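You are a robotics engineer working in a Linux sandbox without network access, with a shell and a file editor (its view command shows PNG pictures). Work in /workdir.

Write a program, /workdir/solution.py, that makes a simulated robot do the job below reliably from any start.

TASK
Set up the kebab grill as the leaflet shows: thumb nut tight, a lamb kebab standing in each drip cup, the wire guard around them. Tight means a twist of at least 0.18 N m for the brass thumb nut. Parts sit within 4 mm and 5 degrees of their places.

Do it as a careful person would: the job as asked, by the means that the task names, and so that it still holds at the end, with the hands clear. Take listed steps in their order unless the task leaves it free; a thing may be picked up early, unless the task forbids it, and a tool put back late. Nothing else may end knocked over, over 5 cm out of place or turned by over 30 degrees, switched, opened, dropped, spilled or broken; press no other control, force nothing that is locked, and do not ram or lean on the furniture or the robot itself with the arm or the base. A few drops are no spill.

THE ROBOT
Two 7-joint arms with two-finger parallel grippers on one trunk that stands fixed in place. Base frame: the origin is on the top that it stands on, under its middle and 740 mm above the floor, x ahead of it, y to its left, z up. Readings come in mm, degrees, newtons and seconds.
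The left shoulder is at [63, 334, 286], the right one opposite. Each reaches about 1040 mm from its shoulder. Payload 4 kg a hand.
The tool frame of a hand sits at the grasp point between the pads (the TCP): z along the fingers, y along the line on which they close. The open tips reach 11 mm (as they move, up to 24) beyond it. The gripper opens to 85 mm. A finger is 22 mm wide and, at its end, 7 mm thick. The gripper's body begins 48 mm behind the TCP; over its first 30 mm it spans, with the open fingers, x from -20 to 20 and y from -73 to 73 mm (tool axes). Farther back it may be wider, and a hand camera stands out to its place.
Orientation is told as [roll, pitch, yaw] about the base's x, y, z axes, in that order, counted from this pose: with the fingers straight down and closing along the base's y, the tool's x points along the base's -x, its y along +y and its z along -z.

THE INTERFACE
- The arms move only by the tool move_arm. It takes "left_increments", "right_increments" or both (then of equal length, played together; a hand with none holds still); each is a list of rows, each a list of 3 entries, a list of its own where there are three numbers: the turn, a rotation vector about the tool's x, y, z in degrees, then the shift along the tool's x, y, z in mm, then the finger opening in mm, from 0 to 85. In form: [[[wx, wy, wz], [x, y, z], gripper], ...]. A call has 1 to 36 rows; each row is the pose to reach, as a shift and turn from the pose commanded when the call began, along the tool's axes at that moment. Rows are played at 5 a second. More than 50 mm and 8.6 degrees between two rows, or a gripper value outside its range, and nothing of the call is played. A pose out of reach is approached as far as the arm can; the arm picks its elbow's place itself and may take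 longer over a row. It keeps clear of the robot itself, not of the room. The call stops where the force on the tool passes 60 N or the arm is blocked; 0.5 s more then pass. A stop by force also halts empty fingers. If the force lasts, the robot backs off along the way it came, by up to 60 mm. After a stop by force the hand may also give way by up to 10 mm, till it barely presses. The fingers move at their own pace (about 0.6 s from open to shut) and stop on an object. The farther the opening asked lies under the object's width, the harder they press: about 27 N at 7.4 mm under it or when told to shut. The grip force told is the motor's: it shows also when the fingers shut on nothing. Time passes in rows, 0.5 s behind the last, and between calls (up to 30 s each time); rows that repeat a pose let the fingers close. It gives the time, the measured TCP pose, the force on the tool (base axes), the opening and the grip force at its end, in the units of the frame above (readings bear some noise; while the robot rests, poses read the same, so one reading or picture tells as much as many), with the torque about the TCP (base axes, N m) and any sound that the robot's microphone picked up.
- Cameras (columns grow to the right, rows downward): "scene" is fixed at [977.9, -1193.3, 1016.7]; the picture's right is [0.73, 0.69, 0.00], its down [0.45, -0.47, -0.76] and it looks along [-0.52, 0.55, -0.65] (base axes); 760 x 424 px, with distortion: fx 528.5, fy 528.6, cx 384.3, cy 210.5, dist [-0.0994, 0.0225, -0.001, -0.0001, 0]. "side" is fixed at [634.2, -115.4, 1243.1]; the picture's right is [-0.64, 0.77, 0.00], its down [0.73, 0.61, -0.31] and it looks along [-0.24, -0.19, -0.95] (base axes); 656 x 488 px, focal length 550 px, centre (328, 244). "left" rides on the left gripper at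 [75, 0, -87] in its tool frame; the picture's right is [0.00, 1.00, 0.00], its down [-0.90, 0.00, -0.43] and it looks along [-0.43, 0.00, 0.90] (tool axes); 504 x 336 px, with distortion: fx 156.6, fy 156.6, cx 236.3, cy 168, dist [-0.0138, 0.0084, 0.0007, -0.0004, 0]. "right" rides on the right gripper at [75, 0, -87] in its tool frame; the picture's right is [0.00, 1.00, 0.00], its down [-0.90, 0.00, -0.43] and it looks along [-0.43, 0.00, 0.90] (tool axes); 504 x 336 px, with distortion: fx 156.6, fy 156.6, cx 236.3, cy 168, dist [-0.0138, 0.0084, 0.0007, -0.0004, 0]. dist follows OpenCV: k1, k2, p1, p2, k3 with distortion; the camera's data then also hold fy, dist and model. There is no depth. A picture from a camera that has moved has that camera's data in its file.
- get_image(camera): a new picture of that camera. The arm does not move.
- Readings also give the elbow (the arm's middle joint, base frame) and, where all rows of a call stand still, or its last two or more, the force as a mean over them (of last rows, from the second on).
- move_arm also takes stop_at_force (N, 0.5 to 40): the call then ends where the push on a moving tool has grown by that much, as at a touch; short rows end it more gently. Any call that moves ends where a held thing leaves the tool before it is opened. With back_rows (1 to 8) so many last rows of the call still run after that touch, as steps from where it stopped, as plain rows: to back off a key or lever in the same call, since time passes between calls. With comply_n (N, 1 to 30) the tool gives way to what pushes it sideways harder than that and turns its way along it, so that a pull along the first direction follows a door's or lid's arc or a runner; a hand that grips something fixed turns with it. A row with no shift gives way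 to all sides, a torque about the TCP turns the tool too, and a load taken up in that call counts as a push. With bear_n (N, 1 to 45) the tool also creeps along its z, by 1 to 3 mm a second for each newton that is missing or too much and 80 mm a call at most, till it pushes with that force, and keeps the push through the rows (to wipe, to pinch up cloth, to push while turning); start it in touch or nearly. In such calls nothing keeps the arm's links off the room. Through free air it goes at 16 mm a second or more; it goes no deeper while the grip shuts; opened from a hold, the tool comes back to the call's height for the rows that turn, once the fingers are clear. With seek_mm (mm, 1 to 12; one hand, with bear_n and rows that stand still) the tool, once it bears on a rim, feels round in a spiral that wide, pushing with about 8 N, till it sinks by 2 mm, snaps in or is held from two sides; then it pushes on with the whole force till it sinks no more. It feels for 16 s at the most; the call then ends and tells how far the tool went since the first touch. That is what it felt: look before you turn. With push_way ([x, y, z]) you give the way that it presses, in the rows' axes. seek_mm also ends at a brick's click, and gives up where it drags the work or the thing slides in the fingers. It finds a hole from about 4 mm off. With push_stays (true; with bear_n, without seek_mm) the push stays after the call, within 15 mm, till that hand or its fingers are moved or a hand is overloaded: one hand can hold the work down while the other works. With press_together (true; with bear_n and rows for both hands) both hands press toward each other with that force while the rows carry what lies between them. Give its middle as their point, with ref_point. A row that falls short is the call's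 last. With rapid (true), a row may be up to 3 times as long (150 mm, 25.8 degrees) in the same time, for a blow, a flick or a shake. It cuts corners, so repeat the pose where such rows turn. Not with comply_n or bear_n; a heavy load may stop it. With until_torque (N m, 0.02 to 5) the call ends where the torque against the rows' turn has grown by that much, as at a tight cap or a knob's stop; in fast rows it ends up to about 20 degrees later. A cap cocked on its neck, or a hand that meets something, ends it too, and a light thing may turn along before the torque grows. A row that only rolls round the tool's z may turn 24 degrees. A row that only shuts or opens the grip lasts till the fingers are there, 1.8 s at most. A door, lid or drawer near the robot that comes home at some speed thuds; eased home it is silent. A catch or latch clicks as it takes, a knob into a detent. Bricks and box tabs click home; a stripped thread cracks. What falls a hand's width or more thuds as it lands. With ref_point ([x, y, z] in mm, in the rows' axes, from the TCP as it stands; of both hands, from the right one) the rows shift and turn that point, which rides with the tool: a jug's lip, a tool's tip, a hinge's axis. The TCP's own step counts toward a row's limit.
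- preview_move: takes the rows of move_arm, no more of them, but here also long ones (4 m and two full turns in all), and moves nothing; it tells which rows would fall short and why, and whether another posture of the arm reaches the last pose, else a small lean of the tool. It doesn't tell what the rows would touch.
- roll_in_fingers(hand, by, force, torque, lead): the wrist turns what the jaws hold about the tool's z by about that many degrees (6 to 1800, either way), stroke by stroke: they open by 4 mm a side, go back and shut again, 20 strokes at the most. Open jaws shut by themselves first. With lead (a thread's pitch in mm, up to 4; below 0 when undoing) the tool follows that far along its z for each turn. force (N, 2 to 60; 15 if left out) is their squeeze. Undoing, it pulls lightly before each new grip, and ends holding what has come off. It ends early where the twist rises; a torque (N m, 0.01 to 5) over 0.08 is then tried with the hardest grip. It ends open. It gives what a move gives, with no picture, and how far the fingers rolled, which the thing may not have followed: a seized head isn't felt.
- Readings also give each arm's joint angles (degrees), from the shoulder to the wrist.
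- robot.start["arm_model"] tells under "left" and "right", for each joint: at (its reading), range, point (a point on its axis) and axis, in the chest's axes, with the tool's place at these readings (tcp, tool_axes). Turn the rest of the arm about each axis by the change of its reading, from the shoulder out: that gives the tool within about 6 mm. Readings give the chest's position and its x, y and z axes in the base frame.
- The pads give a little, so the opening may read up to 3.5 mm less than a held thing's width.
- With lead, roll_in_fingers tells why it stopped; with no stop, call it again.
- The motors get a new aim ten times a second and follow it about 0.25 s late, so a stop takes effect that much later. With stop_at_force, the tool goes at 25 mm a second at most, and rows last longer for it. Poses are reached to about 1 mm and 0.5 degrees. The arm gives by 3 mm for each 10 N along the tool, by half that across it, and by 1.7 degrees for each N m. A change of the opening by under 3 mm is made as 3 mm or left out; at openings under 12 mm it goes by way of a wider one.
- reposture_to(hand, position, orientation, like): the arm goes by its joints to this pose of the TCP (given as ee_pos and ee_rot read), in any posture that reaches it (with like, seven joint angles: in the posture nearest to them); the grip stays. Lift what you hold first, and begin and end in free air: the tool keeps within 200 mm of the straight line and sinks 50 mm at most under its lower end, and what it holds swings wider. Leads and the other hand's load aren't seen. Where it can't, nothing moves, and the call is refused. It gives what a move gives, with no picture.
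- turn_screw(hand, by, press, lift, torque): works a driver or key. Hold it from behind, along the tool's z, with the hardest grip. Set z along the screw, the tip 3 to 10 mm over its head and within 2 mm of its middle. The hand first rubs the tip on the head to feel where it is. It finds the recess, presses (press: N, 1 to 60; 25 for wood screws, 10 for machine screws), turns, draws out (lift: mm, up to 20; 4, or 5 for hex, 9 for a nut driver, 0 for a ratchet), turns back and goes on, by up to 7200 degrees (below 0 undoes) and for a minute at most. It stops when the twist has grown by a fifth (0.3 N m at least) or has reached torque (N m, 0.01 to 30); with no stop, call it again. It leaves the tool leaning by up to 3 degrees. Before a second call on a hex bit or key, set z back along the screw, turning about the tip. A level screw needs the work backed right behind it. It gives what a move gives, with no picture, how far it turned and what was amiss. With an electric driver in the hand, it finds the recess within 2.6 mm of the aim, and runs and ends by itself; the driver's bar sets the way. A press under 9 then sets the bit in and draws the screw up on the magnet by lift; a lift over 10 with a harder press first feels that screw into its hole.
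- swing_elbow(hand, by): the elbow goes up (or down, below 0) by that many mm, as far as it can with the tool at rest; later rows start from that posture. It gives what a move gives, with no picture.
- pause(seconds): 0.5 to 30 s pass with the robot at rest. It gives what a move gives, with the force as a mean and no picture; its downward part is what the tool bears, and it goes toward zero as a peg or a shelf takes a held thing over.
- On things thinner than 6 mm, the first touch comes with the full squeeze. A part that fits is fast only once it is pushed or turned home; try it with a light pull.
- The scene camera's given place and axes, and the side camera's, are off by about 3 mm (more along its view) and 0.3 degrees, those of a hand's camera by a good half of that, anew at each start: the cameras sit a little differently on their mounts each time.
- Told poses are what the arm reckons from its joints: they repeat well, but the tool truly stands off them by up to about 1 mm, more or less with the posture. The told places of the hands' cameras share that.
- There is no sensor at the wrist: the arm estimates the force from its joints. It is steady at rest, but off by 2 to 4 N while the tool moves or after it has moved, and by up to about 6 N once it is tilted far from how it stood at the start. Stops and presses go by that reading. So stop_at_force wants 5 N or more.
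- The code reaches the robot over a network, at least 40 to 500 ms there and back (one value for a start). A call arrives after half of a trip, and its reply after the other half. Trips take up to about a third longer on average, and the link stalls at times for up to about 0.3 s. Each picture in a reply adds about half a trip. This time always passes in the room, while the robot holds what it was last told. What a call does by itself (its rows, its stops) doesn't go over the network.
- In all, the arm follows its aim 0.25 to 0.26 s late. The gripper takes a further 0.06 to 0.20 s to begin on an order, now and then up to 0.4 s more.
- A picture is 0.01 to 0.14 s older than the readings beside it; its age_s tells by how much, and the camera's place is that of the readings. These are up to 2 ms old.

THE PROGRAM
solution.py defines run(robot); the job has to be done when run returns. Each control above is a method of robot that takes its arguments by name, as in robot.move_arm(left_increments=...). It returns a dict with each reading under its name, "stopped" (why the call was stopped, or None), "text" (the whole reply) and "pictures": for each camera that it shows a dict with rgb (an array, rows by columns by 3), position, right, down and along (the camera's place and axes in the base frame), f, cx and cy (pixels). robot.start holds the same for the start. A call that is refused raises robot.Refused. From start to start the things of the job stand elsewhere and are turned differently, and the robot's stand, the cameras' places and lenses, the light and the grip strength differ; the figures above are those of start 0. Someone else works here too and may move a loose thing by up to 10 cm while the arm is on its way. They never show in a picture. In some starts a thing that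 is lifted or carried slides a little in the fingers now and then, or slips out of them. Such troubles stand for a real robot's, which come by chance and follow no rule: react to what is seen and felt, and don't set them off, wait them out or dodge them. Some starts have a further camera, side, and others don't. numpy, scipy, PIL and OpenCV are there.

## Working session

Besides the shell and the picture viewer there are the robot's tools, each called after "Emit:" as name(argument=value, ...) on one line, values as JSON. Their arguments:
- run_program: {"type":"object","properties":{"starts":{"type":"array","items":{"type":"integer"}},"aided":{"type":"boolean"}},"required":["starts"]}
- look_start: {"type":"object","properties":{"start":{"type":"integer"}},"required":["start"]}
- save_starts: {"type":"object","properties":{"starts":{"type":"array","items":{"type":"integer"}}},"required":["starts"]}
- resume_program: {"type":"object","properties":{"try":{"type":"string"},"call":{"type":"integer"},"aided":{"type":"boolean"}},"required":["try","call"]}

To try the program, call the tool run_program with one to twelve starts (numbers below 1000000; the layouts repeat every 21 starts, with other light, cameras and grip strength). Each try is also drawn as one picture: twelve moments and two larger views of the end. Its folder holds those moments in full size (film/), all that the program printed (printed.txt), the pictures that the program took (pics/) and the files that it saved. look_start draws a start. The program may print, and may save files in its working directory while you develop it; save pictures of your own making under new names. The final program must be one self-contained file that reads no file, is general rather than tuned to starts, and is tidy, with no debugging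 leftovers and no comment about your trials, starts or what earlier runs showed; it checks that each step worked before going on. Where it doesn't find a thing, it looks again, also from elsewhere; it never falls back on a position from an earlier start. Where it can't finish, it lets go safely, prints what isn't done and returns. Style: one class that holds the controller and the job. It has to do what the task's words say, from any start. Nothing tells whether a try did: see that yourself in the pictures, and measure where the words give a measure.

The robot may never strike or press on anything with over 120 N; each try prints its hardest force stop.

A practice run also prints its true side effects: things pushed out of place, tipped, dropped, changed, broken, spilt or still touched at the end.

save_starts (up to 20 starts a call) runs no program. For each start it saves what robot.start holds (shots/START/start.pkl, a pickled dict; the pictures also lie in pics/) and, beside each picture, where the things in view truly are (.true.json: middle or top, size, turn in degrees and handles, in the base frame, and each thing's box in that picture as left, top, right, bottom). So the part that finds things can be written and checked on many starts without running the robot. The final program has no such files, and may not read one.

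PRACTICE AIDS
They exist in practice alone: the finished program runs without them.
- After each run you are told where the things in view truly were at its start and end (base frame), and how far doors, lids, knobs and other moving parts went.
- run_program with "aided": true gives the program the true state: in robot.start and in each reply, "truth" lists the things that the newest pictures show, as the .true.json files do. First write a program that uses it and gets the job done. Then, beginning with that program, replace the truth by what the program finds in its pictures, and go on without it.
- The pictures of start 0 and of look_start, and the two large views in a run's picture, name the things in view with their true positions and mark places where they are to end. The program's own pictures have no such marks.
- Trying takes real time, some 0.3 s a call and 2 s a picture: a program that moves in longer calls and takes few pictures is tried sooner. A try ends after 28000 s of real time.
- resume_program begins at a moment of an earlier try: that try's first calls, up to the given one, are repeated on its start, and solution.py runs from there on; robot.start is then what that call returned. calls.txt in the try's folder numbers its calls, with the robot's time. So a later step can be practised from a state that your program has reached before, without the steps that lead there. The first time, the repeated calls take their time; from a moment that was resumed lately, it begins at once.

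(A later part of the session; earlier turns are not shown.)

```bash
cd /workdir && cat dev/src/3_vision.py dev/src/4_find.py
```

```text
    # ---------------------------------------------------------------- pictures

    def view_of(self, picture, camera):
        """A picture with its lens, its place and, for a hand's camera, the tool's pose."""
        axes = np.array([picture['right'], picture['down'], picture['along']], float).T
        left, _, right = np.linalg.svd(axes)
        view = Item(camera=camera, rgb=np.asarray(picture['rgb'], np.float32),
                    told=self.frame(picture['position'], left @ right),
                    focal=np.array([picture['f'], picture.get('fy', picture['f'])]),
                    centre=np.array([picture['cx'], picture['cy']]) - .5,
                    dist=np.array(picture.get('dist', [0.] * 5), float))
        view.pose = view.told @ self.mount.get(camera, np.eye(4))
        if camera in HANDS:
            view.tool, view.gap = self.pose(camera), self.now[camera + '_opening']
        return view

    @staticmethod
    def lens(view, local):
        """Pixels of points given in the camera's frame; those out of its field land far outside."""
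        depth = np.maximum(local[..., 2], 1e-3)
        x, y = np.clip(local[..., 0] / depth, -2.5, 2.5), np.clip(local[..., 1] / depth, -2.5, 2.5)
        k1, k2, p1, p2, k3 = view.dist
        square = x * x + y * y
        scale = 1 + square * (k1 + square * (k2 + square * k3))
        bent = np.stack([x * scale + 2 * p1 * x * y + p2 * (square + 2 * x * x),
                         y * scale + 2 * p2 * x * y + p1 * (square + 2 * y * y)], -1)
        field = 1.3 * np.sum((np.array(view.rgb.shape[1::-1]) / 2 / view.focal) ** 2)
        return np.where((square < field)[..., None], bent * view.focal + view.centre, -99.)

    @classmethod
    def project(cls, view, points):
        return cls.lens(view, (points - view.pose[:3, 3]) @ view.pose[:3, :3])

    @staticmethod
    def on_level(view, pixels, height):
        """Where the rays of the pixels meet a level plane."""
        matrix = np.diag([*view.focal, 1.])
        matrix[:2, 2] = view.centre
        plain = cv2.undistortPoints(np.asarray(pixels, float).reshape(-1, 1, 2), matrix, view.dist)[:, 0]
        rays = np.c_[plain, np.ones(len(plain))] @ view.pose[:3, :3].T
        return view.pose[:3, 3] + rays * (height - view.pose[2, 3]) / np.minimum(rays[:, 2:], -1e-3)

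    @staticmethod
    def sample(image, pixels):
        """The image between its pixels; 0 outside."""
        spots = pixels.reshape(-1, 2).astype(np.float32)
        grid = np.zeros((-(-len(spots) // 512), 512, 2), np.float32)
        grid.reshape(-1, 2)[:len(spots)] = spots
        values = cv2.remap(image, grid, None, cv2.INTER_LINEAR)
        return values.reshape((-1,) + image.shape[2:])[:len(spots)].reshape(pixels.shape[:-1] + image.shape[2:])

    @staticmethod
    def blur(image, sigma):
        return cv2.GaussianBlur(image, (0, 0), sigma)

    @staticmethod
    def climb(score, start, spread, rounds=14, count=120):
        """Maximise a function of many trial vectors at once by narrowing random trials."""
        chance = np.random.default_rng(0)
        middle, spread = np.array(start, float), np.diag(np.square(np.array(spread, float)))
        best, top = middle, -np.inf
        for _ in range(rounds):
            trials = chance.multivariate_normal(middle, spread, count, method='eigh')
            trials[0], trials[1] = middle, best
            values = score(trials)
            elite = trials[np.argsort(values)[-count // 8:]]
            best, top = elite[-1], values.max()
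            spread = .3 * spread + .7 * (elite - middle).T @ (elite - middle) / len(elite)
            middle = elite.mean(axis=0)
        return best, top

    def snap(self, camera):
        return self.view_of(self.robot.get_image(camera=camera)['pictures'][camera], camera)

    def in_sight(self, view):
        """1 for the pixels that the fingers don't cover, else 0."""
        if not hasattr(view, 'sight'):
            view.sight = np.ones(view.rgb.shape[:2], np.float32)
            if view.camera in HANDS:
                for box in self.finger_boxes(np.clip(view.gap, 0, 85)):
                    pixels = self.project(view, self.apply(view.tool, self.box_points(box, 4.)))
                    pixels = pixels[pixels[:, 0] > -99].round().astype(np.int32)
                    cv2.fillConvexPoly(view.sight, cv2.convexHull(pixels), 0.)
            view.sight = cv2.erode(view.sight, np.ones((3, 3)), borderValue=0)
        return view.sight

    def viewpoints(self, target, distance, hands, heading, slant, side):
        """Hands and poses from which their cameras look down on `target`, the best first."""
        headings, tilts, rays = (grid.ravel() for grid in np.meshgrid(
            np.arange(0., 360., 15.), [-25., -10., 5., 20., 35.], [0., 12., 22.]))
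        axes = self.facing(headings, tilts)
        ray = (axes @ np.c_[-np.sin(np.radians(rays)), 0 * rays, np.cos(np.radians(rays))][..., None])[..., 0]
        poses = self.frame(target - distance * ray - axes @ CAMERA, axes)
        cost = .3 * abs(np.degrees(np.arccos(np.clip(-ray[:, 2], -1, 1))) - slant) + .1 * abs(rays - 12) + .03 * abs(tilts)
        if heading is not None:
            cost += .15 * abs(self.wrap(headings - heading, 180.))
        if side is not None:
            cost += .15 * abs(self.wrap(self.bearing(-ray) - side))
        spots = []
        for hand in hands:
            score = self.rate(hand, self.shifted(poses, -15 * UP), [0.], self.body_points(hand), self.posts(hand))
            roll = abs(self.posture(hand, poses).roll - self.posture(hand, self.aim[hand]).roll)
            merit = score - cost - .015 * roll + 3 * (hand == self.busy)
            spots += [Item(merit=merit[index], hand=hand, pose=poses[index]) for index in np.flatnonzero(score > 0)]
        return sorted(spots, key=lambda spot: -spot.merit)

    def look(self, target, distance, hands=HANDS, heading=None, slant=0., side=None):
        """A list with a picture of `target` from a hand's camera; empty if no hand gets there.
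        The camera keeps near the line of `heading`, and looks down at `slant` from `side`."""
        for spot in self.viewpoints(target, distance, hands, heading, slant, side)[:20:4]:
            if self.travel(spot.hand, spot.pose):
                return [self.snap(spot.hand)]
        return []
    # ---------------------------------------------------------------- finding the grill

    @classmethod
    def hue(cls, view, name):
        """How much each pixel looks like the named stuff."""
        if not hasattr(view, name):
            red, green, blue = np.moveaxis(cls.blur(view.rgb, .6), -1, 0)
            if name == 'orange':
                value = np.clip((red - blue) / (red + 12) - .45, 0, .3) / .3 * (green > .25 * red) * (green < .68 * red)
            elif name == 'brass':
                value = np.minimum((red + green) / 2 - blue, 2 * (green - blue)) / (green + 40)
            elif name == 'seat':
                shine = green - .3 * red - .4 * blue
                value = np.tanh((shine - cls.blur(shine, 2.5)) / (.3 * cls.blur(green, 4.) + 5))
            elif name == 'meat':
                value = np.clip((red - green) / (red + 12) - .35, 0, .2) / .2 * (green < 1.15 * blue + 4)
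            elif name == 'pale':
                value = np.tanh(2 * np.log((red + green + 20) / (np.median(red + green) + 20)) - 8 * np.maximum(blue / (red + 5) - .85, 0))
            elif name == 'black':
                value = np.clip((1.15 * np.median(red) - red) / (.5 * np.median(red)), 0, 1)
            elif name == 'green':
                value = np.clip((green - red) / (green + 12) * 4 + .3, 0, 1) * (green > blue)
            elif name == 'steel':
                value = np.log(blue + 12)
            elif name == 'warmth':
                value = (red - blue) / (red + blue + 20)
            else:
                value = np.log(red + green + blue + 30)
            setattr(view, name, value.astype(np.float32))
        return getattr(view, name)

    def spot_grill(self, views, middle=(450., 0.), reach=(450., 1100.)):
        """The likeliest place of the base, an orange rim round a dark plate, and how well it shows."""
        grid = self.grid(np.subtract(middle[:2], reach), np.add(middle[:2], reach), 10.).reshape(-1, 1, 3)
        around = self.flat(np.arange(0., 360., 15.))
        total = np.zeros(len(grid))
        for view in views:
            orange = self.blur(self.hue(view, 'orange'), 1.)
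            rim, plate, outside = (self.sample(orange, self.project(view, grid + radius * around + z * UP)).mean(axis=1)
                                   for radius, z in ((102., 36.), (42., PLATE_Z), (150., 20.)))
            total += np.maximum(rim - plate - outside, 0)
        return grid[total.argmax(), 0], total.max()

    def seat_score(self, view, seats):
        """How well a brass ring shows at each of the given seats."""
        rings = seats[..., None, :] + SEAT_RADIUS * self.flat(np.arange(0., 360., 12.)) + SEAT_Z * UP
        return self.sample(self.hue(view, 'seat') * self.in_sight(view), self.project(view, rings)).mean(axis=-1)

    def fit_seats(self, views, spread, start=None):
        """The middle of the ring of seats, the bearing of one of them and how well they show."""
        free, start = [seat for seat in range(SEATS) if seat not in self.cups], self.grill if start is None else start
        base = np.linalg.inv(self.frame(self.grill, self.spin(self.front)))

        def score(trials):
            grills, fronts = start + trials * [1, 1, 0], self.front + trials[:, 2]
            total = -.01 * ((trials / spread) ** 2).sum(axis=1)
            for view in views:
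                if free:
                    total += self.seat_score(view, self.seats(grills, fronts)[:, free]).sum(axis=1) / len(views)
                for cup in self.cups.values():
                    total += self.match(view, 'cup', self.frame(grills, self.spin(fronts)) @ base @ cup.pose, .7) / len(views)
            return total

        best, top = self.climb(score, np.zeros(3), spread, 12, 80 if spread[0] < 5 else 400)
        return start + best * [1, 1, 0], self.front + self.wrap(best[2], 360 / SEATS), top

    def track(self, views):
        """Follow the base and what is on it, for it is light and easily moved. Returns how far it went."""
        views = [view for view in self.witnesses(views, self.grill + PLATE_Z * UP, 3) if self.sights(view, self.grill) > .2] or views[:1]
        grill, front, shows = self.fit_seats(views, [2., 2., 1.])
        if shows < 1.8:
            near = self.fit_seats(views, [12., 12., 8.])
            far = self.fit_seats(views, [12., 12., 15.], self.spot_grill(views, self.grill, 140.)[0])
            grill, front, shows = far if far[2] > max(near[2] + .5, shows + .8, 1.6) else near if near[2] > shows + .3 else (grill, front, shows)
        if shows < 1.:
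            return 0.
        change = self.frame(grill, self.spin(front)) @ np.linalg.inv(self.frame(self.grill, self.spin(self.front)))
        for part in self.parts:
            part.pose = change @ part.pose if part.placed else part.pose
        went = np.linalg.norm(grill - self.grill) + abs(front - self.front)
        self.grill, self.front = grill, front
        return went

    def seen_seats(self, view, seats):
        """Each seat where the picture has it, and how well it shows."""
        fits = [self.climb(lambda trials: self.seat_score(view, np.c_[trials, 0 * trials[:, 0]]), seat[:2], [1., 1.], 7, 48)
                for seat in seats]
        return np.array([[*best, 0.] for best, _ in fits]), np.array([top for _, top in fits])

    def calibrate(self, hand, views):
        """Find how the hand's camera sits on its mount from pictures of the seats, the wrist turned between them."""
        marks = []
        for view in views:
            seats, shows = self.seen_seats(view, self.seats(*self.fit_seats([view], [2., 2., 1.5])[:2]))
            good = shows > .7 * np.median(shows)
            marks.append((view, good, self.project(view, seats[good] + SEAT_Z * UP)))

        def misfit(guess):
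            mount = self.frame(guess[:3], self.turn(guess[3:6]))
            seats = self.seats(self.grill + [*guess[6:8], 0.], self.front + guess[8]) + SEAT_Z * UP
            errors = [self.lens(view, self.apply(np.linalg.inv(view.told @ mount), seats[good])) - pixels
                      for view, good, pixels in marks]
            return np.concatenate([np.vstack(errors).ravel() / .3, guess[:3] / 1.5, guess[3:6] / .15])

        result = optimize.least_squares(misfit, np.zeros(9), loss='soft_l1')
        best = result.x
        self.mount[hand] = self.frame(best[:3], self.turn(best[3:6]))
        self.grill, self.front = self.grill + [*best[6:8], 0.], self.front + best[8]
```

```bash
cd /workdir && cat dev/src/5_parts.py dev/src/5_zfallen.py
```

```text
    # ---------------------------------------------------------------- finding the round parts

    def edges(self, view, soft=0.):
        """For each pixel the direction of the edge there, as its doubled angle, scaled by its clarity."""
        if not hasattr(view, 'edges'):
            logs = np.log(self.blur(view.rgb, .7) + 15)
            layers = 2.5 * logs - 1.5 * logs.mean(axis=-1, keepdims=True)
            x, y = cv2.Scharr(layers, -1, 1, 0) / 32, cv2.Scharr(layers, -1, 0, 1) / 32
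            xx, yy, xy = (x * x).sum(-1), (y * y).sum(-1), (x * y).sum(-1)
            scale = self.in_sight(view) / (1.5 * self.blur(xx + yy, 2.) + .4 * (xx + yy) + .003)
            view.edges = {0.: np.dstack([(yy - xx) * scale, -2 * xy * scale])}
        if soft not in view.edges:
            view.edges[soft] = self.blur(view.edges[0.], soft) * (1 + soft / 2)
        return view.edges[soft]

    def along(self, view, pixels, tangents, soft):
        """How well edges of the picture run through the pixels in the given directions."""
        field, (x, y) = self.sample(self.edges(view, soft), pixels), np.moveaxis(tangents, -1, 0)
        return (field[..., 0] * (x * x - y * y) + field[..., 1] * 2 * x * y) / (x * x + y * y + 1e-6)

    def match(self, view, kind, poses, soft=0.):
        """How well a part of this kind shows at each of the poses, from 0 to about 1."""
        marks = MARKS[kind]
        local = (np.linalg.inv(view.pose) @ poses).astype(np.float32)
        eye = np.linalg.inv(local)[:, :3, 3]

        def seen(points):
            return self.lens(view, self.apply(local, points.astype(np.float32)))

        total = np.zeros(len(poses))
        for radius, height, weight in marks.rims:
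            around = self.flat(np.linspace(0., 360., int(12 + radius), endpoint=False))
            pixels = seen(radius * around + height * UP)
            values = self.along(view, pixels, np.roll(pixels, 1, axis=1) - np.roll(pixels, -1, axis=1), soft)
            if weight < 0:
                values *= 2 * (eye @ around.T > radius)
            total += abs(weight) * values.mean(axis=1)
        if marks.hole:
            height, inner, outer, weight = marks.hole
            around = self.flat(np.arange(0., 360., 45.))
            hole, wall = (self.sample(self.hue(view, 'light'), seen(radius * around + height * UP)) for radius in (inner, outer))
            shown = self.sample(self.in_sight(view), seen(outer * around + height * UP)).min(axis=1)
            total += weight * shown * np.tanh((wall - hole) / .3).mean(axis=1)
        if marks.sides:
            radius, low, high, weight = marks.sides
            graze = np.degrees(np.arccos(np.minimum(radius / np.hypot(eye[:, 0], eye[:, 1]), 1.)))
            for side in (-1, 1):
                pixels = seen(radius * self.flat(self.bearing(eye) + side * graze)[:, None]
                              + np.linspace(low, high, 16)[:, None] * UP)
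                total += weight / 2 * self.along(view, pixels, np.gradient(pixels, axis=1), soft).mean(axis=1) * (graze > 0)
        return total

    def nudged(self, pose, pivot, changes):
        """The pose shifted by changes[:3] and turned by changes[3:] about the point `pivot` up its axis."""
        centre = pose[:3, 3] + pivot * pose[:3, 2]
        axes = self.turn(changes[..., 3:]) @ pose[:3, :3]
        return self.frame(centre + changes[..., :3] - pivot * axes[..., 2], axes)

    @staticmethod
    def part(kind, pose, score):
        return Item(kind=kind, pose=pose, score=score, placed=False, fallen=False, seat=None)

    @staticmethod
    def stands(kind, pose):
        return pose[2, 2] > (.99 if kind == 'kebab' else .7)

    def measure(self, kind, pose):
        """The way of matching that suits a part at this pose."""
        if kind in ('tube', 'guard') or self.stands(kind, pose):
            return self.match
        return self.stripes if kind == 'kebab' else self.outline

    def fit(self, views, kind, pose, freedoms, soft=0., rounds=12, count=100, measure=None):
        """The best match near `pose`; the rows of `freedoms` are the likely shifts and turns."""
        freedoms, measure = np.array(freedoms, float), measure or self.measure(kind, pose)
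        pivot = MARKS[kind].rims[0][1] if measure == self.match else SHAPES[kind][-1][2] / 2

        def score(trials):
            poses = self.nudged(pose, pivot, trials @ freedoms)
            return sum(measure(view, kind, poses, soft) for view in views) / len(views) - .004 * (trials ** 2).sum(axis=1)

        best, top = self.climb(score, np.zeros(len(freedoms)), np.ones(len(freedoms)), rounds, count)
        return self.nudged(pose, pivot, best @ freedoms), top

    def refit(self, views, kind, pose, shift=3., lean=16., measure=None):
        """Fit a loose part, first roughly and then finely. Returns its pose and how well it shows."""
        freedoms = np.zeros((5, 6))
        freedoms[:3, :3], freedoms[3:, 3:] = shift * np.eye(3), lean * pose[:3, :2].T
        pose, _ = self.fit(views, kind, pose, freedoms, 1.2, 9, 120, measure)
        return self.fit(views, kind, pose, freedoms / 2.5, 0., 9, 80, measure)

    def sights(self, view, points):
        """How much a picture counts for each point: nothing where it's hidden, more where it's near."""
        shown = self.sample(self.in_sight(view), self.project(view, points)) > .9
        return shown * (300 / np.linalg.norm(points - view.pose[:3, 3], axis=-1)) ** 3

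    def witnesses(self, views, point, most=4):
        """The pictures that show the surroundings of a point best."""
        points = point + 20 * self.flat(np.arange(0., 360., 90.))
        weights = np.array([self.sights(view, points).min() for view in views])
        return [views[index] for index in np.argsort(-weights)[:most] if weights[index] > 0]

    def mapped(self, views, grid, measure):
        """The mean over the pictures of `measure(view, points)` on a grid of points."""
        total, weight = np.zeros(grid.shape[:-1]), np.full(grid.shape[:-1], .3)
        for view in views:
            share = self.sights(view, grid)
            shown = share > .1
            if shown.any():
                total[shown] += share[shown] * measure(view, grid[shown])
                weight[shown] += share[shown]
        return (total / weight).astype(np.float32)

    def disc_map(self, views, grid, radius, stuff=None, sign=1.):
        """How much there seems to be a disc at each point, with more of `stuff` in it than around it."""
        around = radius * self.flat(np.linspace(0., 360., int(14 + radius / 6), endpoint=False))

        def measure(view, points):
            middle, rim = self.project(view, points[:, None]), self.project(view, points[:, None] + around)
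            value = self.along(view, rim, np.roll(rim, 1, axis=1) - np.roll(rim, -1, axis=1), 1.2).mean(axis=1)
            if stuff is None:
                return value
            inside, outside = (self.sample(self.hue(view, stuff), middle + share * (rim - middle)) for share in (.65, 1.35))
            return .6 * value + .4 * np.clip(sign * (inside - outside) / .15, -1, 1).mean(axis=1)

        return self.mapped(views, grid, measure)

    @staticmethod
    def peaks(scores, grid, least, most):
        scores = scores + np.linspace(0, 1e-6, scores.size).reshape(scores.shape)
        spots = np.argwhere((scores == ndimage.maximum_filter(scores, 11)) & (scores > least))
        return [grid[tuple(spot)] for spot in sorted(spots, key=lambda spot: -scores[tuple(spot)])[:most]]

    @staticmethod
    def grid(low, high, step=4.):
        """Evenly spaced points on the top."""
        return np.stack(np.meshgrid(np.arange(low[0], high[0], step), np.arange(low[1], high[1], step), [0.]), -1)[:, :, 0]

    def mosaic(self, views, grid, stuff):
        return self.mapped(views, grid, lambda view, points: self.sample(self.hue(view, stuff), self.project(view, points)))

    def slabs(self, image, grid, half, most):
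        """The likeliest rectangles that are brighter in the image than their border, as (x, y, yaw)."""
        reach = np.full(2, 4 * (np.hypot(*half) // 4) + 24)
        offsets, yaws, scores = self.grid(-reach, reach + 1), np.arange(0., 180., 7.5), []
        for yaw in yaws:
            beyond = (abs(offsets @ self.spin(yaw))[..., :2] - half).max(axis=-1)
            inside, border = beyond < 0, (beyond > 2) & (beyond < 16)
            scores.append(cv2.filter2D(image, -1, inside / inside.sum() - border / border.sum()))
        return self.peaks(np.max(scores, axis=0), grid + yaws[np.argmax(scores, axis=0), None] * UP, .05, most)

    def find_board(self, views, grid):
        """The board that some of the parts lie on, or None."""
        image = self.mosaic(views, grid + BOARD_Z * UP, 'pale')
        outward = self.flat(np.arange(0., 360., 90.))[:, None]
        border = (outward + np.linspace(-.95, .95, 24)[:, None] * np.cross(UP, outward)) * [*BOARD_HALF, 0.]

        def score(trials):
            poses = self.frame(trials * [1, 1, 0], self.spin(trials[:, 2]))
            inside, outside = (self.sample(image, (self.apply(poses, points.reshape(-1, 3)) - grid[0, 0])[..., :2] / 4)
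                               for points in (border - 3 * outward, border + 3 * outward))
            sides = np.tanh((inside - outside) / .5).reshape(len(trials), 4, -1).mean(axis=2)
            return (sides.mean(axis=1) + sides.min(axis=1)) / 2

        guesses = self.slabs(np.maximum(image, -.15), grid, BOARD_HALF, 4)
        fits = [self.climb(score, guess + [0, 0, turn], [9., 9., 4.], count=240) for guess in guesses for turn in (0, 90)]
        best, top = max(fits, key=lambda fit: fit[1], default=(None, 0.))
        return self.frame(best * [1, 1, 0], self.spin(best[2])) if top > .15 else None

    def roughness(self, views, pose):
        """How uneven the face of a supposed cap looks."""
        points = np.vstack([radius * self.flat(np.arange(0., 360., 20.)) for radius in (8., 12., 16., 20.)])
        slopes = points + UP
        shades = [self.sample(self.hue(view, 'light'), self.project(view, self.apply(pose, points + 14 * UP))) for view in views]
        return np.median([np.std(shade - slopes @ np.linalg.lstsq(slopes, shade)[0]) for shade in shades])

    def identify(self, views, point, kinds=('cup', 'cap', 'ring')):
        """The part whose widest rim is at about `point`; it may lean on something."""
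        views, found = self.witnesses(views, point), []
        for lean in ([0., 0., 0.], *(30 * self.flat(np.arange(0., 360., 90.)))) if views else ():
            for kind in kinds:
                pivot = MARKS[kind].rims[0][1]
                guess = self.nudged(self.frame(point - pivot * UP), pivot, np.r_[0., 0., 0., lean])
                pose, score = self.refit(views, kind, guess, 4., 14.)
                if kind == 'cap':
                    score -= np.clip(3 * (self.roughness(views, pose) - .04), 0, .3)
                found.append(self.part(kind, pose, score))
            found.sort(key=lambda part: -part.score)
            if found[0].score > .66:
                break
            kinds = [part.kind for part in found[:1]]
        return found[0] if found else None

    def find_small(self, views, grid, known=()):
        """The cups, the cap, the ring and the nut, but for those at the known places."""
        found = []
        discs = np.maximum(*(self.disc_map(views, grid + height * UP, 23.5, 'warmth', -1.) for height in (14., 27.)))
        nuts = self.disc_map(views, grid + 21 * UP, 14.5, 'brass')
        for scores, most, kinds in ((discs, 12, ('cup', 'cap', 'ring')), (nuts, 4, ('nut',))):
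            for point in self.peaks(scores, grid + 21 * UP, .45, most):
                if all(np.hypot(*(point - place)[:2]) > 20 for place in known) and np.hypot(*(point - self.grill)[:2]) > 115:
                    found.append(self.identify(views, point, kinds))
        return [part for part in found if part and part.score > .35]

    def find_tube(self, views, grid):
        """The glass tube, standing or lying."""
        apart = np.linalg.norm(grid - self.grill, axis=-1) > 115
        tops = self.peaks(self.disc_map(views, grid + 135 * UP, 22.) * apart, grid + 135 * UP, .25, 3)
        guesses = [self.frame(top - 130 * UP) for top in tops]
        cool = cv2.morphologyEx(self.mosaic(views, grid + 27 * UP, 'warmth'), cv2.MORPH_BLACKHAT, np.ones((17, 17)))
        for x, y, yaw in self.slabs(np.tanh(cool / .1) * apart, grid, (65., 23.), 4):
            guesses.append(self.frame([x, y, 27.] - 65 * self.flat(yaw), self.turn(self.swing(UP, self.flat(yaw)))))
        found = []
        for guess in guesses:
            seen = self.witnesses(views, guess[:3, 3] + 100 * guess[:3, 2])
            if seen:
                pose, score = self.refit(seen, 'tube', guess, 4., 3.)
                found.append(self.part('tube', pose, score))
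        return sorted((part for part in found if part.score > .35), key=lambda part: -part.score)[:1]

    def kebab_score(self, view, poses):
        """How much there seems to be meat under a dark handle at each pose."""
        meat, handle = (self.project(view, self.apply(poses, np.linspace(*span)[:, None] * UP))
                        for span in ((50., 135., 10), (148., 176., 5)))
        return (self.sample(self.hue(view, 'meat'), meat).mean(axis=-1) * self.sample(self.hue(view, 'black'), handle).mean(axis=-1)) ** .5

    def find_kebabs(self, views, grid):
        """The kebabs that stand in their rack."""
        scores = self.mapped(views, grid + 165 * UP, lambda view, points: self.kebab_score(view, self.frame(points - 165 * UP)))
        fits = [self.fit_handle(views, self.frame(point)) for point in self.peaks(scores, grid + BOARD_Z * UP, .15, SEATS + 2)
                if np.hypot(*(point - self.grill)[:2]) > 115]
        return [self.part('kebab', pose, score) for pose, score in fits if score > .55]

    def fit_handle(self, views, pose):
        """An upright kebab with its handle where the pictures have it, and how well that shows."""
        views = self.witnesses(views, pose[:3, 3] + 170 * UP)

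        def score(trials):
            poses = self.shifted(pose, trials * [1, 1, 0])
            total = sum(self.match(view, 'kebab', poses, .7) + self.kebab_score(view, poses) for view in views)
            return total / max(len(views), 1) - .001 * (trials ** 2).sum(axis=1)

        best, top = self.climb(score, np.zeros(3), [4., 4., 0.], 8, 100)
        return self.shifted(pose, best), top

    def fit_rack(self, kebabs):
        """The rack, from the kebabs that stand in its holes."""
        feet = np.array([part.pose[:3, 3] * [1, 1, 0] for part in kebabs])
        known = None if self.rack is None else self.apply(self.rack, HOLES)

        def score(trials):
            holes = self.apply(self.frame(trials * [1, 1, 0], self.spin(trials[:, 2])), HOLES)
            misfit = np.minimum(np.linalg.norm(holes[:, None] - feet[:, None], axis=-1).min(axis=2), 25.)
            return -(misfit ** 2).sum(axis=1) - (0. if known is None else np.linalg.norm(holes - known, axis=-1).sum(axis=1) / 4)

        best, _ = max((self.climb(score, feet.mean(axis=0) + yaw * UP, [30., 30., 20.], count=320) for yaw in range(0, 360, 60)),
                      key=lambda fit: fit[1])
        return self.frame(best * [1, 1, 0], self.spin(best[2]))

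    def fit_guard(self, views, pose, shift=4.):
        """The guard near `pose`, with x toward one of its two black tabs, and how well it shows."""
        pose, score = self.fit(views, 'guard', pose, np.diag([shift, shift, 1., 1., 1., 0.])[:5], 1.)
        poses = pose @ self.frame(axes=self.spin(np.arange(-90., 90.)))
        marks = np.array([(x, y, 145.) for y in (-20., -10., 0., 10., 20.) for x in (-112., -106., 106., 112.)])
        weights = np.repeat([-1.5, 1., 1., 1., -1.5], 4)
        dark = 0.
        for view in views:
            pixels = self.project(view, self.apply(poses, marks))
            cool = np.clip(1 - 8 * self.sample(self.hue(view, 'warmth'), pixels), 0, 1)
            shown = self.sample(self.in_sight(view), pixels).reshape(-1, 5, 4).min(axis=1)
            dark += (self.sample(self.hue(view, 'black'), pixels) * cool * np.tile(shown, 5)) @ weights
        return poses[ndimage.gaussian_filter1d(dark, 1.5, mode='wrap').argmax()], score

    def find_guard(self, views, grid):
        for point in self.peaks(self.disc_map(views, grid + 148 * UP, GUARD_RADIUS), grid, .3, 1):
            pose, score = self.fit_guard(self.witnesses(views, point + 148 * UP), self.frame(point))
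            if score > .35:
                return [self.part('guard', pose, score)]
        return []

    # ---------------------------------------------------------------- finding what has fallen

    def outline(self, view, kind, poses, soft=0.):
        """How well the edges and the hole of a small part show at each of the poses, whichever way up it lies."""
        local = (np.linalg.inv(view.pose) @ poses).astype(np.float32)
        eye = np.linalg.inv(local)[:, None, :3, 3]
        points, steps = [], []
        for radius, low, high in SHAPES[kind]:
            rim = radius * self.flat(np.linspace(0., 360., int(6 + .8 * radius), endpoint=False)) + 0 * eye
            graze = np.degrees(np.arccos(np.minimum(radius / np.hypot(eye[..., 0], eye[..., 1]), 1.)))
            heights = np.linspace(low, high, 5)[1:-1, None] * UP
            points += [rim + low * UP, rim + high * UP]
            points += [radius * self.flat(self.bearing(eye) + side * graze) + heights for side in (-1, 1)]
            steps += 2 * [np.cross(UP, rim) * 2 * np.pi / rim.shape[1]] + 2 * [0 * (eye + heights) + (high - low) / 3 * UP]
        points, steps = (np.concatenate(rows, axis=1).astype(np.float32) for rows in (points, steps))
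        rays, shown = eye - points, True
        nearest = -np.sum((points * rays)[..., :2], -1) / (np.sum(rays[..., :2] ** 2, -1) + 1e-6)
        for radius, low, high in SHAPES[kind]:
            enter, leave = np.sort([(z - points[..., 2]) / rays[..., 2] for z in (low + .3, high - .3)], axis=0)
            passing = points + np.clip(nearest, np.maximum(enter, 0), leave)[..., None] * rays
            shown &= (leave <= 0) | (np.hypot(passing[..., 0], passing[..., 1]) > radius - .3)
        pixels = self.lens(view, self.apply(local, points))
        tangents = self.lens(view, self.apply(local, points + steps / 10)) - pixels
        weights = shown * np.linalg.norm(tangents, axis=-1)
        edges = (weights * self.along(view, pixels, tangents, soft)).sum(axis=1) / (weights.sum(axis=1) + 1e-6)
        height, inner, outer, _ = MARKS[kind].hole
        face = (eye[..., 2:] > height / 2) * height * UP
        hole, wall = (self.sample(self.hue(view, 'light'), self.lens(view, self.apply(local, radius * self.flat(np.arange(0., 360., 45.)) + face)))
                      for radius in (inner, outer))
        square = (eye[:, 0, 2] - height / 2) / np.linalg.norm(eye[:, 0], axis=1)
        share = .2 * np.clip(2 * (square if kind == 'cup' else abs(square)) - .4, 0, 1)
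        sunk = self.sunk(poses, self.part_points(kind), -3.)
        return ((edges + share * np.tanh((wall - hole) / .3).mean(axis=1)) / (1 + .8 * share)
                - .04 * np.clip(sunk - .7, 0, 10) - .01 * np.clip(-sunk - 2, 0, 10))

    def stripes(self, view, kind, poses, soft=0.):
        """How well a kebab shows from the side at each of the poses: its meat, slices, handle and steel tip."""
        foot, axis = poses[:, None, :3, 3], poses[:, None, :3, 2]
        across = np.cross(axis, view.pose[:3, 3] - foot)
        across /= np.linalg.norm(across, axis=-1, keepdims=True)

        def seen(stuff, heights, sides, bulge=0.):
            height, side = (grid.reshape(-1, 1) for grid in np.meshgrid(heights, sides))
            points = foot + height * axis + side * across + bulge * np.cross(across, axis)
            return self.sample(self.hue(view, stuff), self.project(view, points))

        tip = np.linspace(3., 27., 5)
        meat = seen('meat', np.r_[CUBES - 4, CUBES + 4], [-7., 0., 7.], 9.).mean(axis=1) - seen('meat', CUBES, [-17., 17.]).mean(axis=1) / 2
        slices = (seen('green', [59., 62.], [-6., 0., 6.], 12.) + np.clip(2 * seen('brass', [117., 120.], [-6., 0., 6.], 12.) - .4, 0, 1)).mean(axis=1) / 2
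        handle = seen('black', np.linspace(152., 176., 5), [-3., 3.]).mean(axis=1)
        steel = np.tanh((seen('steel', tip, [0., 0.]) - seen('steel', tip, [-5., 5.])) / .3).mean(axis=1)
        return (.35 * meat + .2 * slices + .1 * handle + .15 * steel + .3 * self.match(view, kind, poses, soft) * np.clip(3 * meat, 0, 1)
                - .015 * np.clip(self.sunk(poses, self.part_points(kind), -np.inf) - .7, 0, 6))

    def lying(self, kind, middles, axes):
        """Poses of a part with its middle and its axis as given."""
        return self.frame(middles - SHAPES[kind][-1][2] / 2 * axes, self.turn(self.swing(UP, axes)))

    def fit_anyhow(self, views, kind, point, keep):
        """The best pose of a part about a point, whichever way it lies, and how well it shows."""
        measure, chance = self.stripes if kind == 'kebab' else self.outline, np.random.default_rng(0)
        count = 150 if kind == 'kebab' else 40
        rises = np.linspace(1., -1., count)[:, None] * (.7 if kind == 'kebab' else 1.) + .2 * (kind == 'kebab')
        axes = (self.flat(137.5 * np.arange(count)) * np.sqrt(1 - rises ** 2) + rises * UP)[:, None]
        offsets = chance.normal(0., 4., (count, 30, 3)) + (kind == 'kebab') * chance.uniform(-45., 45., (count, 30, 1)) * axes
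        poses = self.lying(kind, point + offsets, axes + 0 * offsets)
        scores = sum(measure(view, kind, poses.reshape(-1, 4, 4), 1.5) for view in views).reshape(count, -1)
        guesses = [poses[index, scores[index].argmax()] for index in np.argsort(-scores.max(axis=1))[:keep]]
        fits = [self.refit(views, kind, guess, *((5., 7.) if kind == 'kebab' else (3., 14.)), measure) for guess in guesses]
        pose = max(fits, key=lambda fit: fit[1])[0]
        fits.append(self.refit(views, kind, self.lying(kind, pose[:3, 3] + SHAPES[kind][-1][2] / 2 * pose[:3, 2], -pose[:3, 2]), 3., 6., measure))
        pose, score = max(fits, key=lambda fit: fit[1])
        return pose, score - (0. if kind in ('kebab', 'nut') else 1.5 * max(self.brassy(views, kind, pose) - .08, 0.))

    def brassy(self, views, kind, pose):
        """The share of brass inside the outline of a supposed part; an empty seat looks much like a cup."""
        radius, low, high = max(SHAPES[kind])
        rings = np.multiply.outer([.55, .7, .85], radius * self.flat(np.arange(0., 360., 20.))).reshape(-1, 3)
        points = self.apply(pose, rings + (low + high) / 2 * UP)
        return np.mean([self.sample(self.hue(view, 'brass'), self.project(view, points)) > np.median(self.hue(view, 'brass')) + .15
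                        for view in views])

    def unhidden(self, view):
        """The picture without the pixels that standing kebabs cover."""
        view = Item(**vars(view))
        view.sight = self.in_sight(view).copy()
        for part in self.parts:
            if part.kind == 'kebab' and self.stands('kebab', part.pose):
                pixels = self.project(view, self.apply(part.pose, self.box_points([(-17, 17), (-17, 17), (30, 150)], 200.)))
                if pixels.min() > -99:
                    cv2.fillConvexPoly(view.sight, cv2.convexHull(pixels.round().astype(np.int32)), 0.)
        return view

    def suspects(self, kind, views, grid):
        """Spots where something like a missing part lies, the likeliest first."""
        views = [self.unhidden(view) for view in views]
        if kind == 'kebab':
            heights = np.array([20., 45., 70., 100.])
            scores = [self.blur(self.mosaic(views, grid + height * UP, 'meat') ** 2, 3.) for height in heights]
            return self.peaks(np.max(scores, axis=0), grid + heights[np.argmax(scores, axis=0), None] * UP, .03, 4)
        points = grid + (self.floor(grid) + (12. if kind == 'nut' else 17.))[..., None] * UP
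        radius, stuff, sign = (14.5, 'brass', 1.) if kind == 'nut' else (23.5, 'warmth', -1.)
        scores = self.disc_map(views, points, radius, stuff, sign)
        for stuff, sign in ((stuff, sign), ('steel', 2.5 * (kind != 'nut'))):
            image = sign * self.mosaic(views, points, stuff)
            blobs = cv2.morphologyEx(self.blur(image, radius / 12), cv2.MORPH_TOPHAT, np.ones((int(radius * .7) | 1,) * 2))
            scores += .3 * np.tanh(blobs / (.15 if sign < 2 else 2.))
        for part in self.parts:
            scores[np.linalg.norm((grid - self.middle(part))[..., :2], axis=-1) < 22] = 0.
        return self.peaks(scores, points, .3, 6)
```

```bash
cd /workdir && cat dev/src/6_scene.py
```

```text
    # ---------------------------------------------------------------- knowing the scene

    def find_grill(self, views):
        """Spot the base from afar, then find its seats from above."""
        for _ in range(3):
            self.grill = self.spot_grill(views)[0]
            self.area = self.area or (self.grill[0] - 150, self.grill[1] - 560, self.grill[1] + 560)
            above = self.look(self.grill + PLATE_Z * UP, 340., heading=0.)
            if above:
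                self.grill, self.front, shows = self.fit_seats(above, [15., 15., 15.], self.spot_grill(above, self.grill, 160.)[0])
                if shows > 1.4:
                    return
            for hand in HANDS:
                self.rest(hand)
            views = [self.snap(camera) for camera in self.robot.start['pictures']]
            self.area = None
        raise RuntimeError('the base of the grill was not found')

    def check_camera(self, hand):
        """Calibrate a hand's camera over the seats; once more if the base is moved meanwhile."""
        for _ in range(3):
            offset, views = (self.grill - self.shoulder[hand]) * [1, 1, 0], []
            radius, azimuth = np.linalg.norm(offset), self.bearing(offset)
            spot = self.shoulder[hand] * [1, 1, 0] + np.clip(radius, 270, 580) * self.flat(azimuth) + 255 * UP
            for spin in (-120, -40, 40, 120) if radius < 760 else ():
                if self.travel(hand, self.frame(spot, self.facing(azimuth + spin))):
                    views.append(self.snap(hand))
                    if self.track(views[-1:]) > 12:
                        break
            else:
                return self.calibrate(hand, views) if len(views) > 2 else None

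    def survey(self):
        """Look over the top on both sides of the grill and note all loose parts."""
        views = []
        for index, y in enumerate((-490., -330., -170., 170., 330., 490.)[::1 if self.busy == 'right' else -1]):
            for x in (-70., 110.)[::(-1) ** index]:
                views += self.look(self.grill + [x, y, 0.], 350., heading=0.)
        grid = self.grid(self.grill + [-260, -660, 0], self.grill + [270, 660, 0])
        self.board = self.find_board(views, grid)
        tall = self.view_rack(self.find_kebabs(views, grid)) + self.find_guard(views, grid)
        self.note(tall + self.find_small(views, grid, [part.pose[:3, 3] for part in tall]) + self.find_tube(views, grid))
        self.track(self.look(self.grill + PLATE_Z * UP, 340., heading=0.))

    def look_round(self, point):
        """Pictures from four spots round a point, for tall things hide each other."""
        spots = point * [1, 1, 0] + np.array([[-45, -75, 0], [45, -75, 0], [45, 75, 0], [-45, 75, 0]])
        return [view for spot in spots for view in self.look(spot, 350., heading=0.)]

    def view_rack(self, kebabs):
        """All the kebabs that stand in the rack with the given ones."""
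        if not kebabs:
            return []
        feet = np.array([part.pose[:3, 3] for part in sorted(kebabs, key=lambda part: -part.score)])
        feet = feet[np.linalg.norm(feet - feet[0], axis=1) < 200]
        middle = (feet.min(axis=0) + feet.max(axis=0)) / 2
        views = self.look_round(middle)
        return self.in_rack(self.find_kebabs(views, self.grid(middle - 170, middle + 170)) if views else kebabs)

    def in_rack(self, kebabs):
        """Those of the kebabs that stand in a hole. If many of them don't, it is the rack that is elsewhere."""
        def holes(part):
            return np.linalg.norm(self.apply(self.rack, HOLES) - part.pose[:3, 3] * [1, 1, 0], axis=1).min() < 18

        if len(kebabs) > 1 and (self.rack is None or sum(not holes(part) for part in kebabs) > 1):
            self.rack = self.fit_rack(kebabs)
        return [part for part in kebabs if self.rack is None or holes(part)]

    def note(self, found):
        """Add parts to the scene, the clearest first, unless enough of their kind or another one is there."""
        for part in sorted(found, key=lambda part: -part.score):
            if self.missing(part.kind) and all(np.linalg.norm(self.middle(part) - self.middle(other)) > 22 for other in self.parts):
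                self.parts.append(part)
                x, y, _ = self.middle(part)
                self.area = (min(self.area[0], x), min(self.area[1], y), max(self.area[2], y))

    def search(self, point):
        """Look round a point: follow the base, strike out what is gone and hunt for what is missing."""
        views, grid = self.look_round(point), self.grid(point - 280, point + 280)
        self.track(views)
        for part in list(self.parts):
            seen = [view for view in self.witnesses(views, self.middle(part)) if self.sights(view, self.middle(part)) > .3]
            if len(seen) > 1 and not self.still_there(part, seen):
                self.forget(part)
        if self.missing('kebab') and views:
            self.note(self.in_rack(self.find_kebabs(views, grid)))
        for kind, find in (('tube', self.find_tube), ('guard', self.find_guard)):
            self.note(find(views, grid) if self.missing(kind) else [])
        for kinds in (('kebab',), ('cup', 'cap', 'ring'), ('nut',)):
            if views and any(map(self.missing, kinds)):
                self.hunt(kinds, views, grid)

    def still_there(self, part, views):
        """Whether pictures from afar show a part where it is taken to be; if it's on the grill, a close one decides."""
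        kind = part.kind
        covered = kind == 'cup' and any(other.kind == 'kebab' and other.seat == part.seat for other in self.parts)
        if part.placed and (covered or kind not in ('cup', 'kebab')):
            return True
        if kind == 'kebab' and self.stands(kind, part.pose):
            pose, score = self.fit_handle(views, self.shifted(self.frame(part.pose[:3, 3]), 180 * (part.pose[:3, 2] - UP)))
            shows = score > .5
        else:
            pose = self.fit(views, kind, part.pose, 2 * np.eye(6)[:2], .7, 6, 48)[0]
            shows = max(self.shows([view], kind, pose) for view in views) > (.5 if part.placed else .33)
        return shows or part.placed and self.seated(part)

    def hunt(self, kinds, views, grid):
        """Find missing parts of the given kinds, whichever way they lie."""
        def guess(views, point, keep):
            fits = [self.part(kind, *self.fit_anyhow(views, kind, point, keep)) for kind in kinds if self.missing(kind)]
            return max(fits, key=lambda part: part.score)

        found, centre = [], grid.mean(axis=(0, 1))
        guesses = [guess(self.witnesses(views, point, 3), point, 2) for point in self.suspects(kinds[0], views, grid)
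                   if self.witnesses(views, point)]
        for rough in sorted(guesses, key=lambda part: np.linalg.norm(self.middle(part) - centre) / 1500 - part.score)[:4]:
            point = self.middle(rough)
            if rough.score < .2 or not any(map(self.missing, kinds)) or any(np.linalg.norm(self.middle(part) - point) < 25 for part in found):
                continue
            self.parts.append(rough)
            close = [view for side in (0., 120., 240.)
                     for view in self.look(point, 260. if kinds[0] == 'kebab' else 190., slant=25., side=side)]
            self.forget(rough)
            found.append(guess(close, point, 5) if len(close) > 1 else rough)
            found[-1].fallen = True
            self.note([part for part in found[-1:] if part.score > .5])
        self.note([part for part in found if part.score > .33])

    @staticmethod
    def middle(part):
        return part.pose[:3, 3] + SHAPES[part.kind][-1][2] / 2 * part.pose[:3, 2]

    def wanted(self, kind):
        """How many parts of a kind are still to be placed."""
        return (SEATS if kind in ('cup', 'kebab') else 1) - sum(part.placed and part.kind == kind for part in self.parts)

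    def loose(self, kind):
        return sorted((part for part in self.parts if part.kind == kind and not part.placed), key=lambda part: -part.score)

    def missing(self, kind):
        return self.wanted(kind) > len(self.loose(kind))

    def forget(self, part):
        self.parts = [other for other in self.parts if other is not part]
        self.cups = {seat: cup for seat, cup in self.cups.items() if cup is not part}

    def examine(self, part, views):
        """Fit a part anew in close pictures; they have to show it."""
        kind = part.kind
        if kind != 'tube' and not self.stands(kind, part.pose):
            part.pose = self.fit(views, kind, part.pose, np.diag([1.5, 1.5, 0., 0., 0., 1.5])[[0, 1, 5]], .5)[0]
            shows = self.shows(views, kind, part.pose) > .22
        elif kind == 'kebab':
            part.pose, score = self.fit_handle(views, part.pose)
            shows = score > .45
        else:
            if kind == 'guard':
                part.pose = self.fit_guard(views, part.pose, 3.)[0]
            else:
                part.pose = self.refit(views, kind, part.pose, 3., 2. if kind == 'tube' else 12.)[0]
            if part.pose[2, 2] > .9:
                self.level(part, views)
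            shows = min(self.shows([view], kind, part.pose) for view in views) > .3
        if not shows:
            raise RuntimeError(f'the {kind} is not where it was seen')

    def shows(self, views, kind, pose):
        return sum(self.measure(kind, pose)(view, kind, pose[None], .7)[0] for view in views) / len(views)

    def level(self, part, views):
        """Take a part to stand flat, unless the pictures clearly have it leaning on something."""
        pose = self.nudged(part.pose, MARKS[part.kind].rims[0][1], np.r_[0., 0., 0., self.swing(part.pose[:3, 2], UP)])
        radius = SHAPES[part.kind][0][0]
        floors = {float(self.floor(pose[:3, 3], grow)) for grow in (-radius - 2, radius + 8 * (part.kind == 'cap') + 2)}
        flats = [self.fit(views, part.kind, self.shifted(pose, (floor - pose[2, 3]) * UP), np.eye(6)[:2] * 2, 0., 8, 48)[0]
                 for floor in floors]
        flat = max(flats, key=lambda flat: self.shows(views, part.kind, flat))
        doubt = .3 if part.kind in ('tube', 'guard') else .12 if len(floors) == 1 and not part.fallen else .06
        if self.shows(views, part.kind, flat) > self.shows(views, part.kind, part.pose) - doubt:
            part.pose = flat
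```

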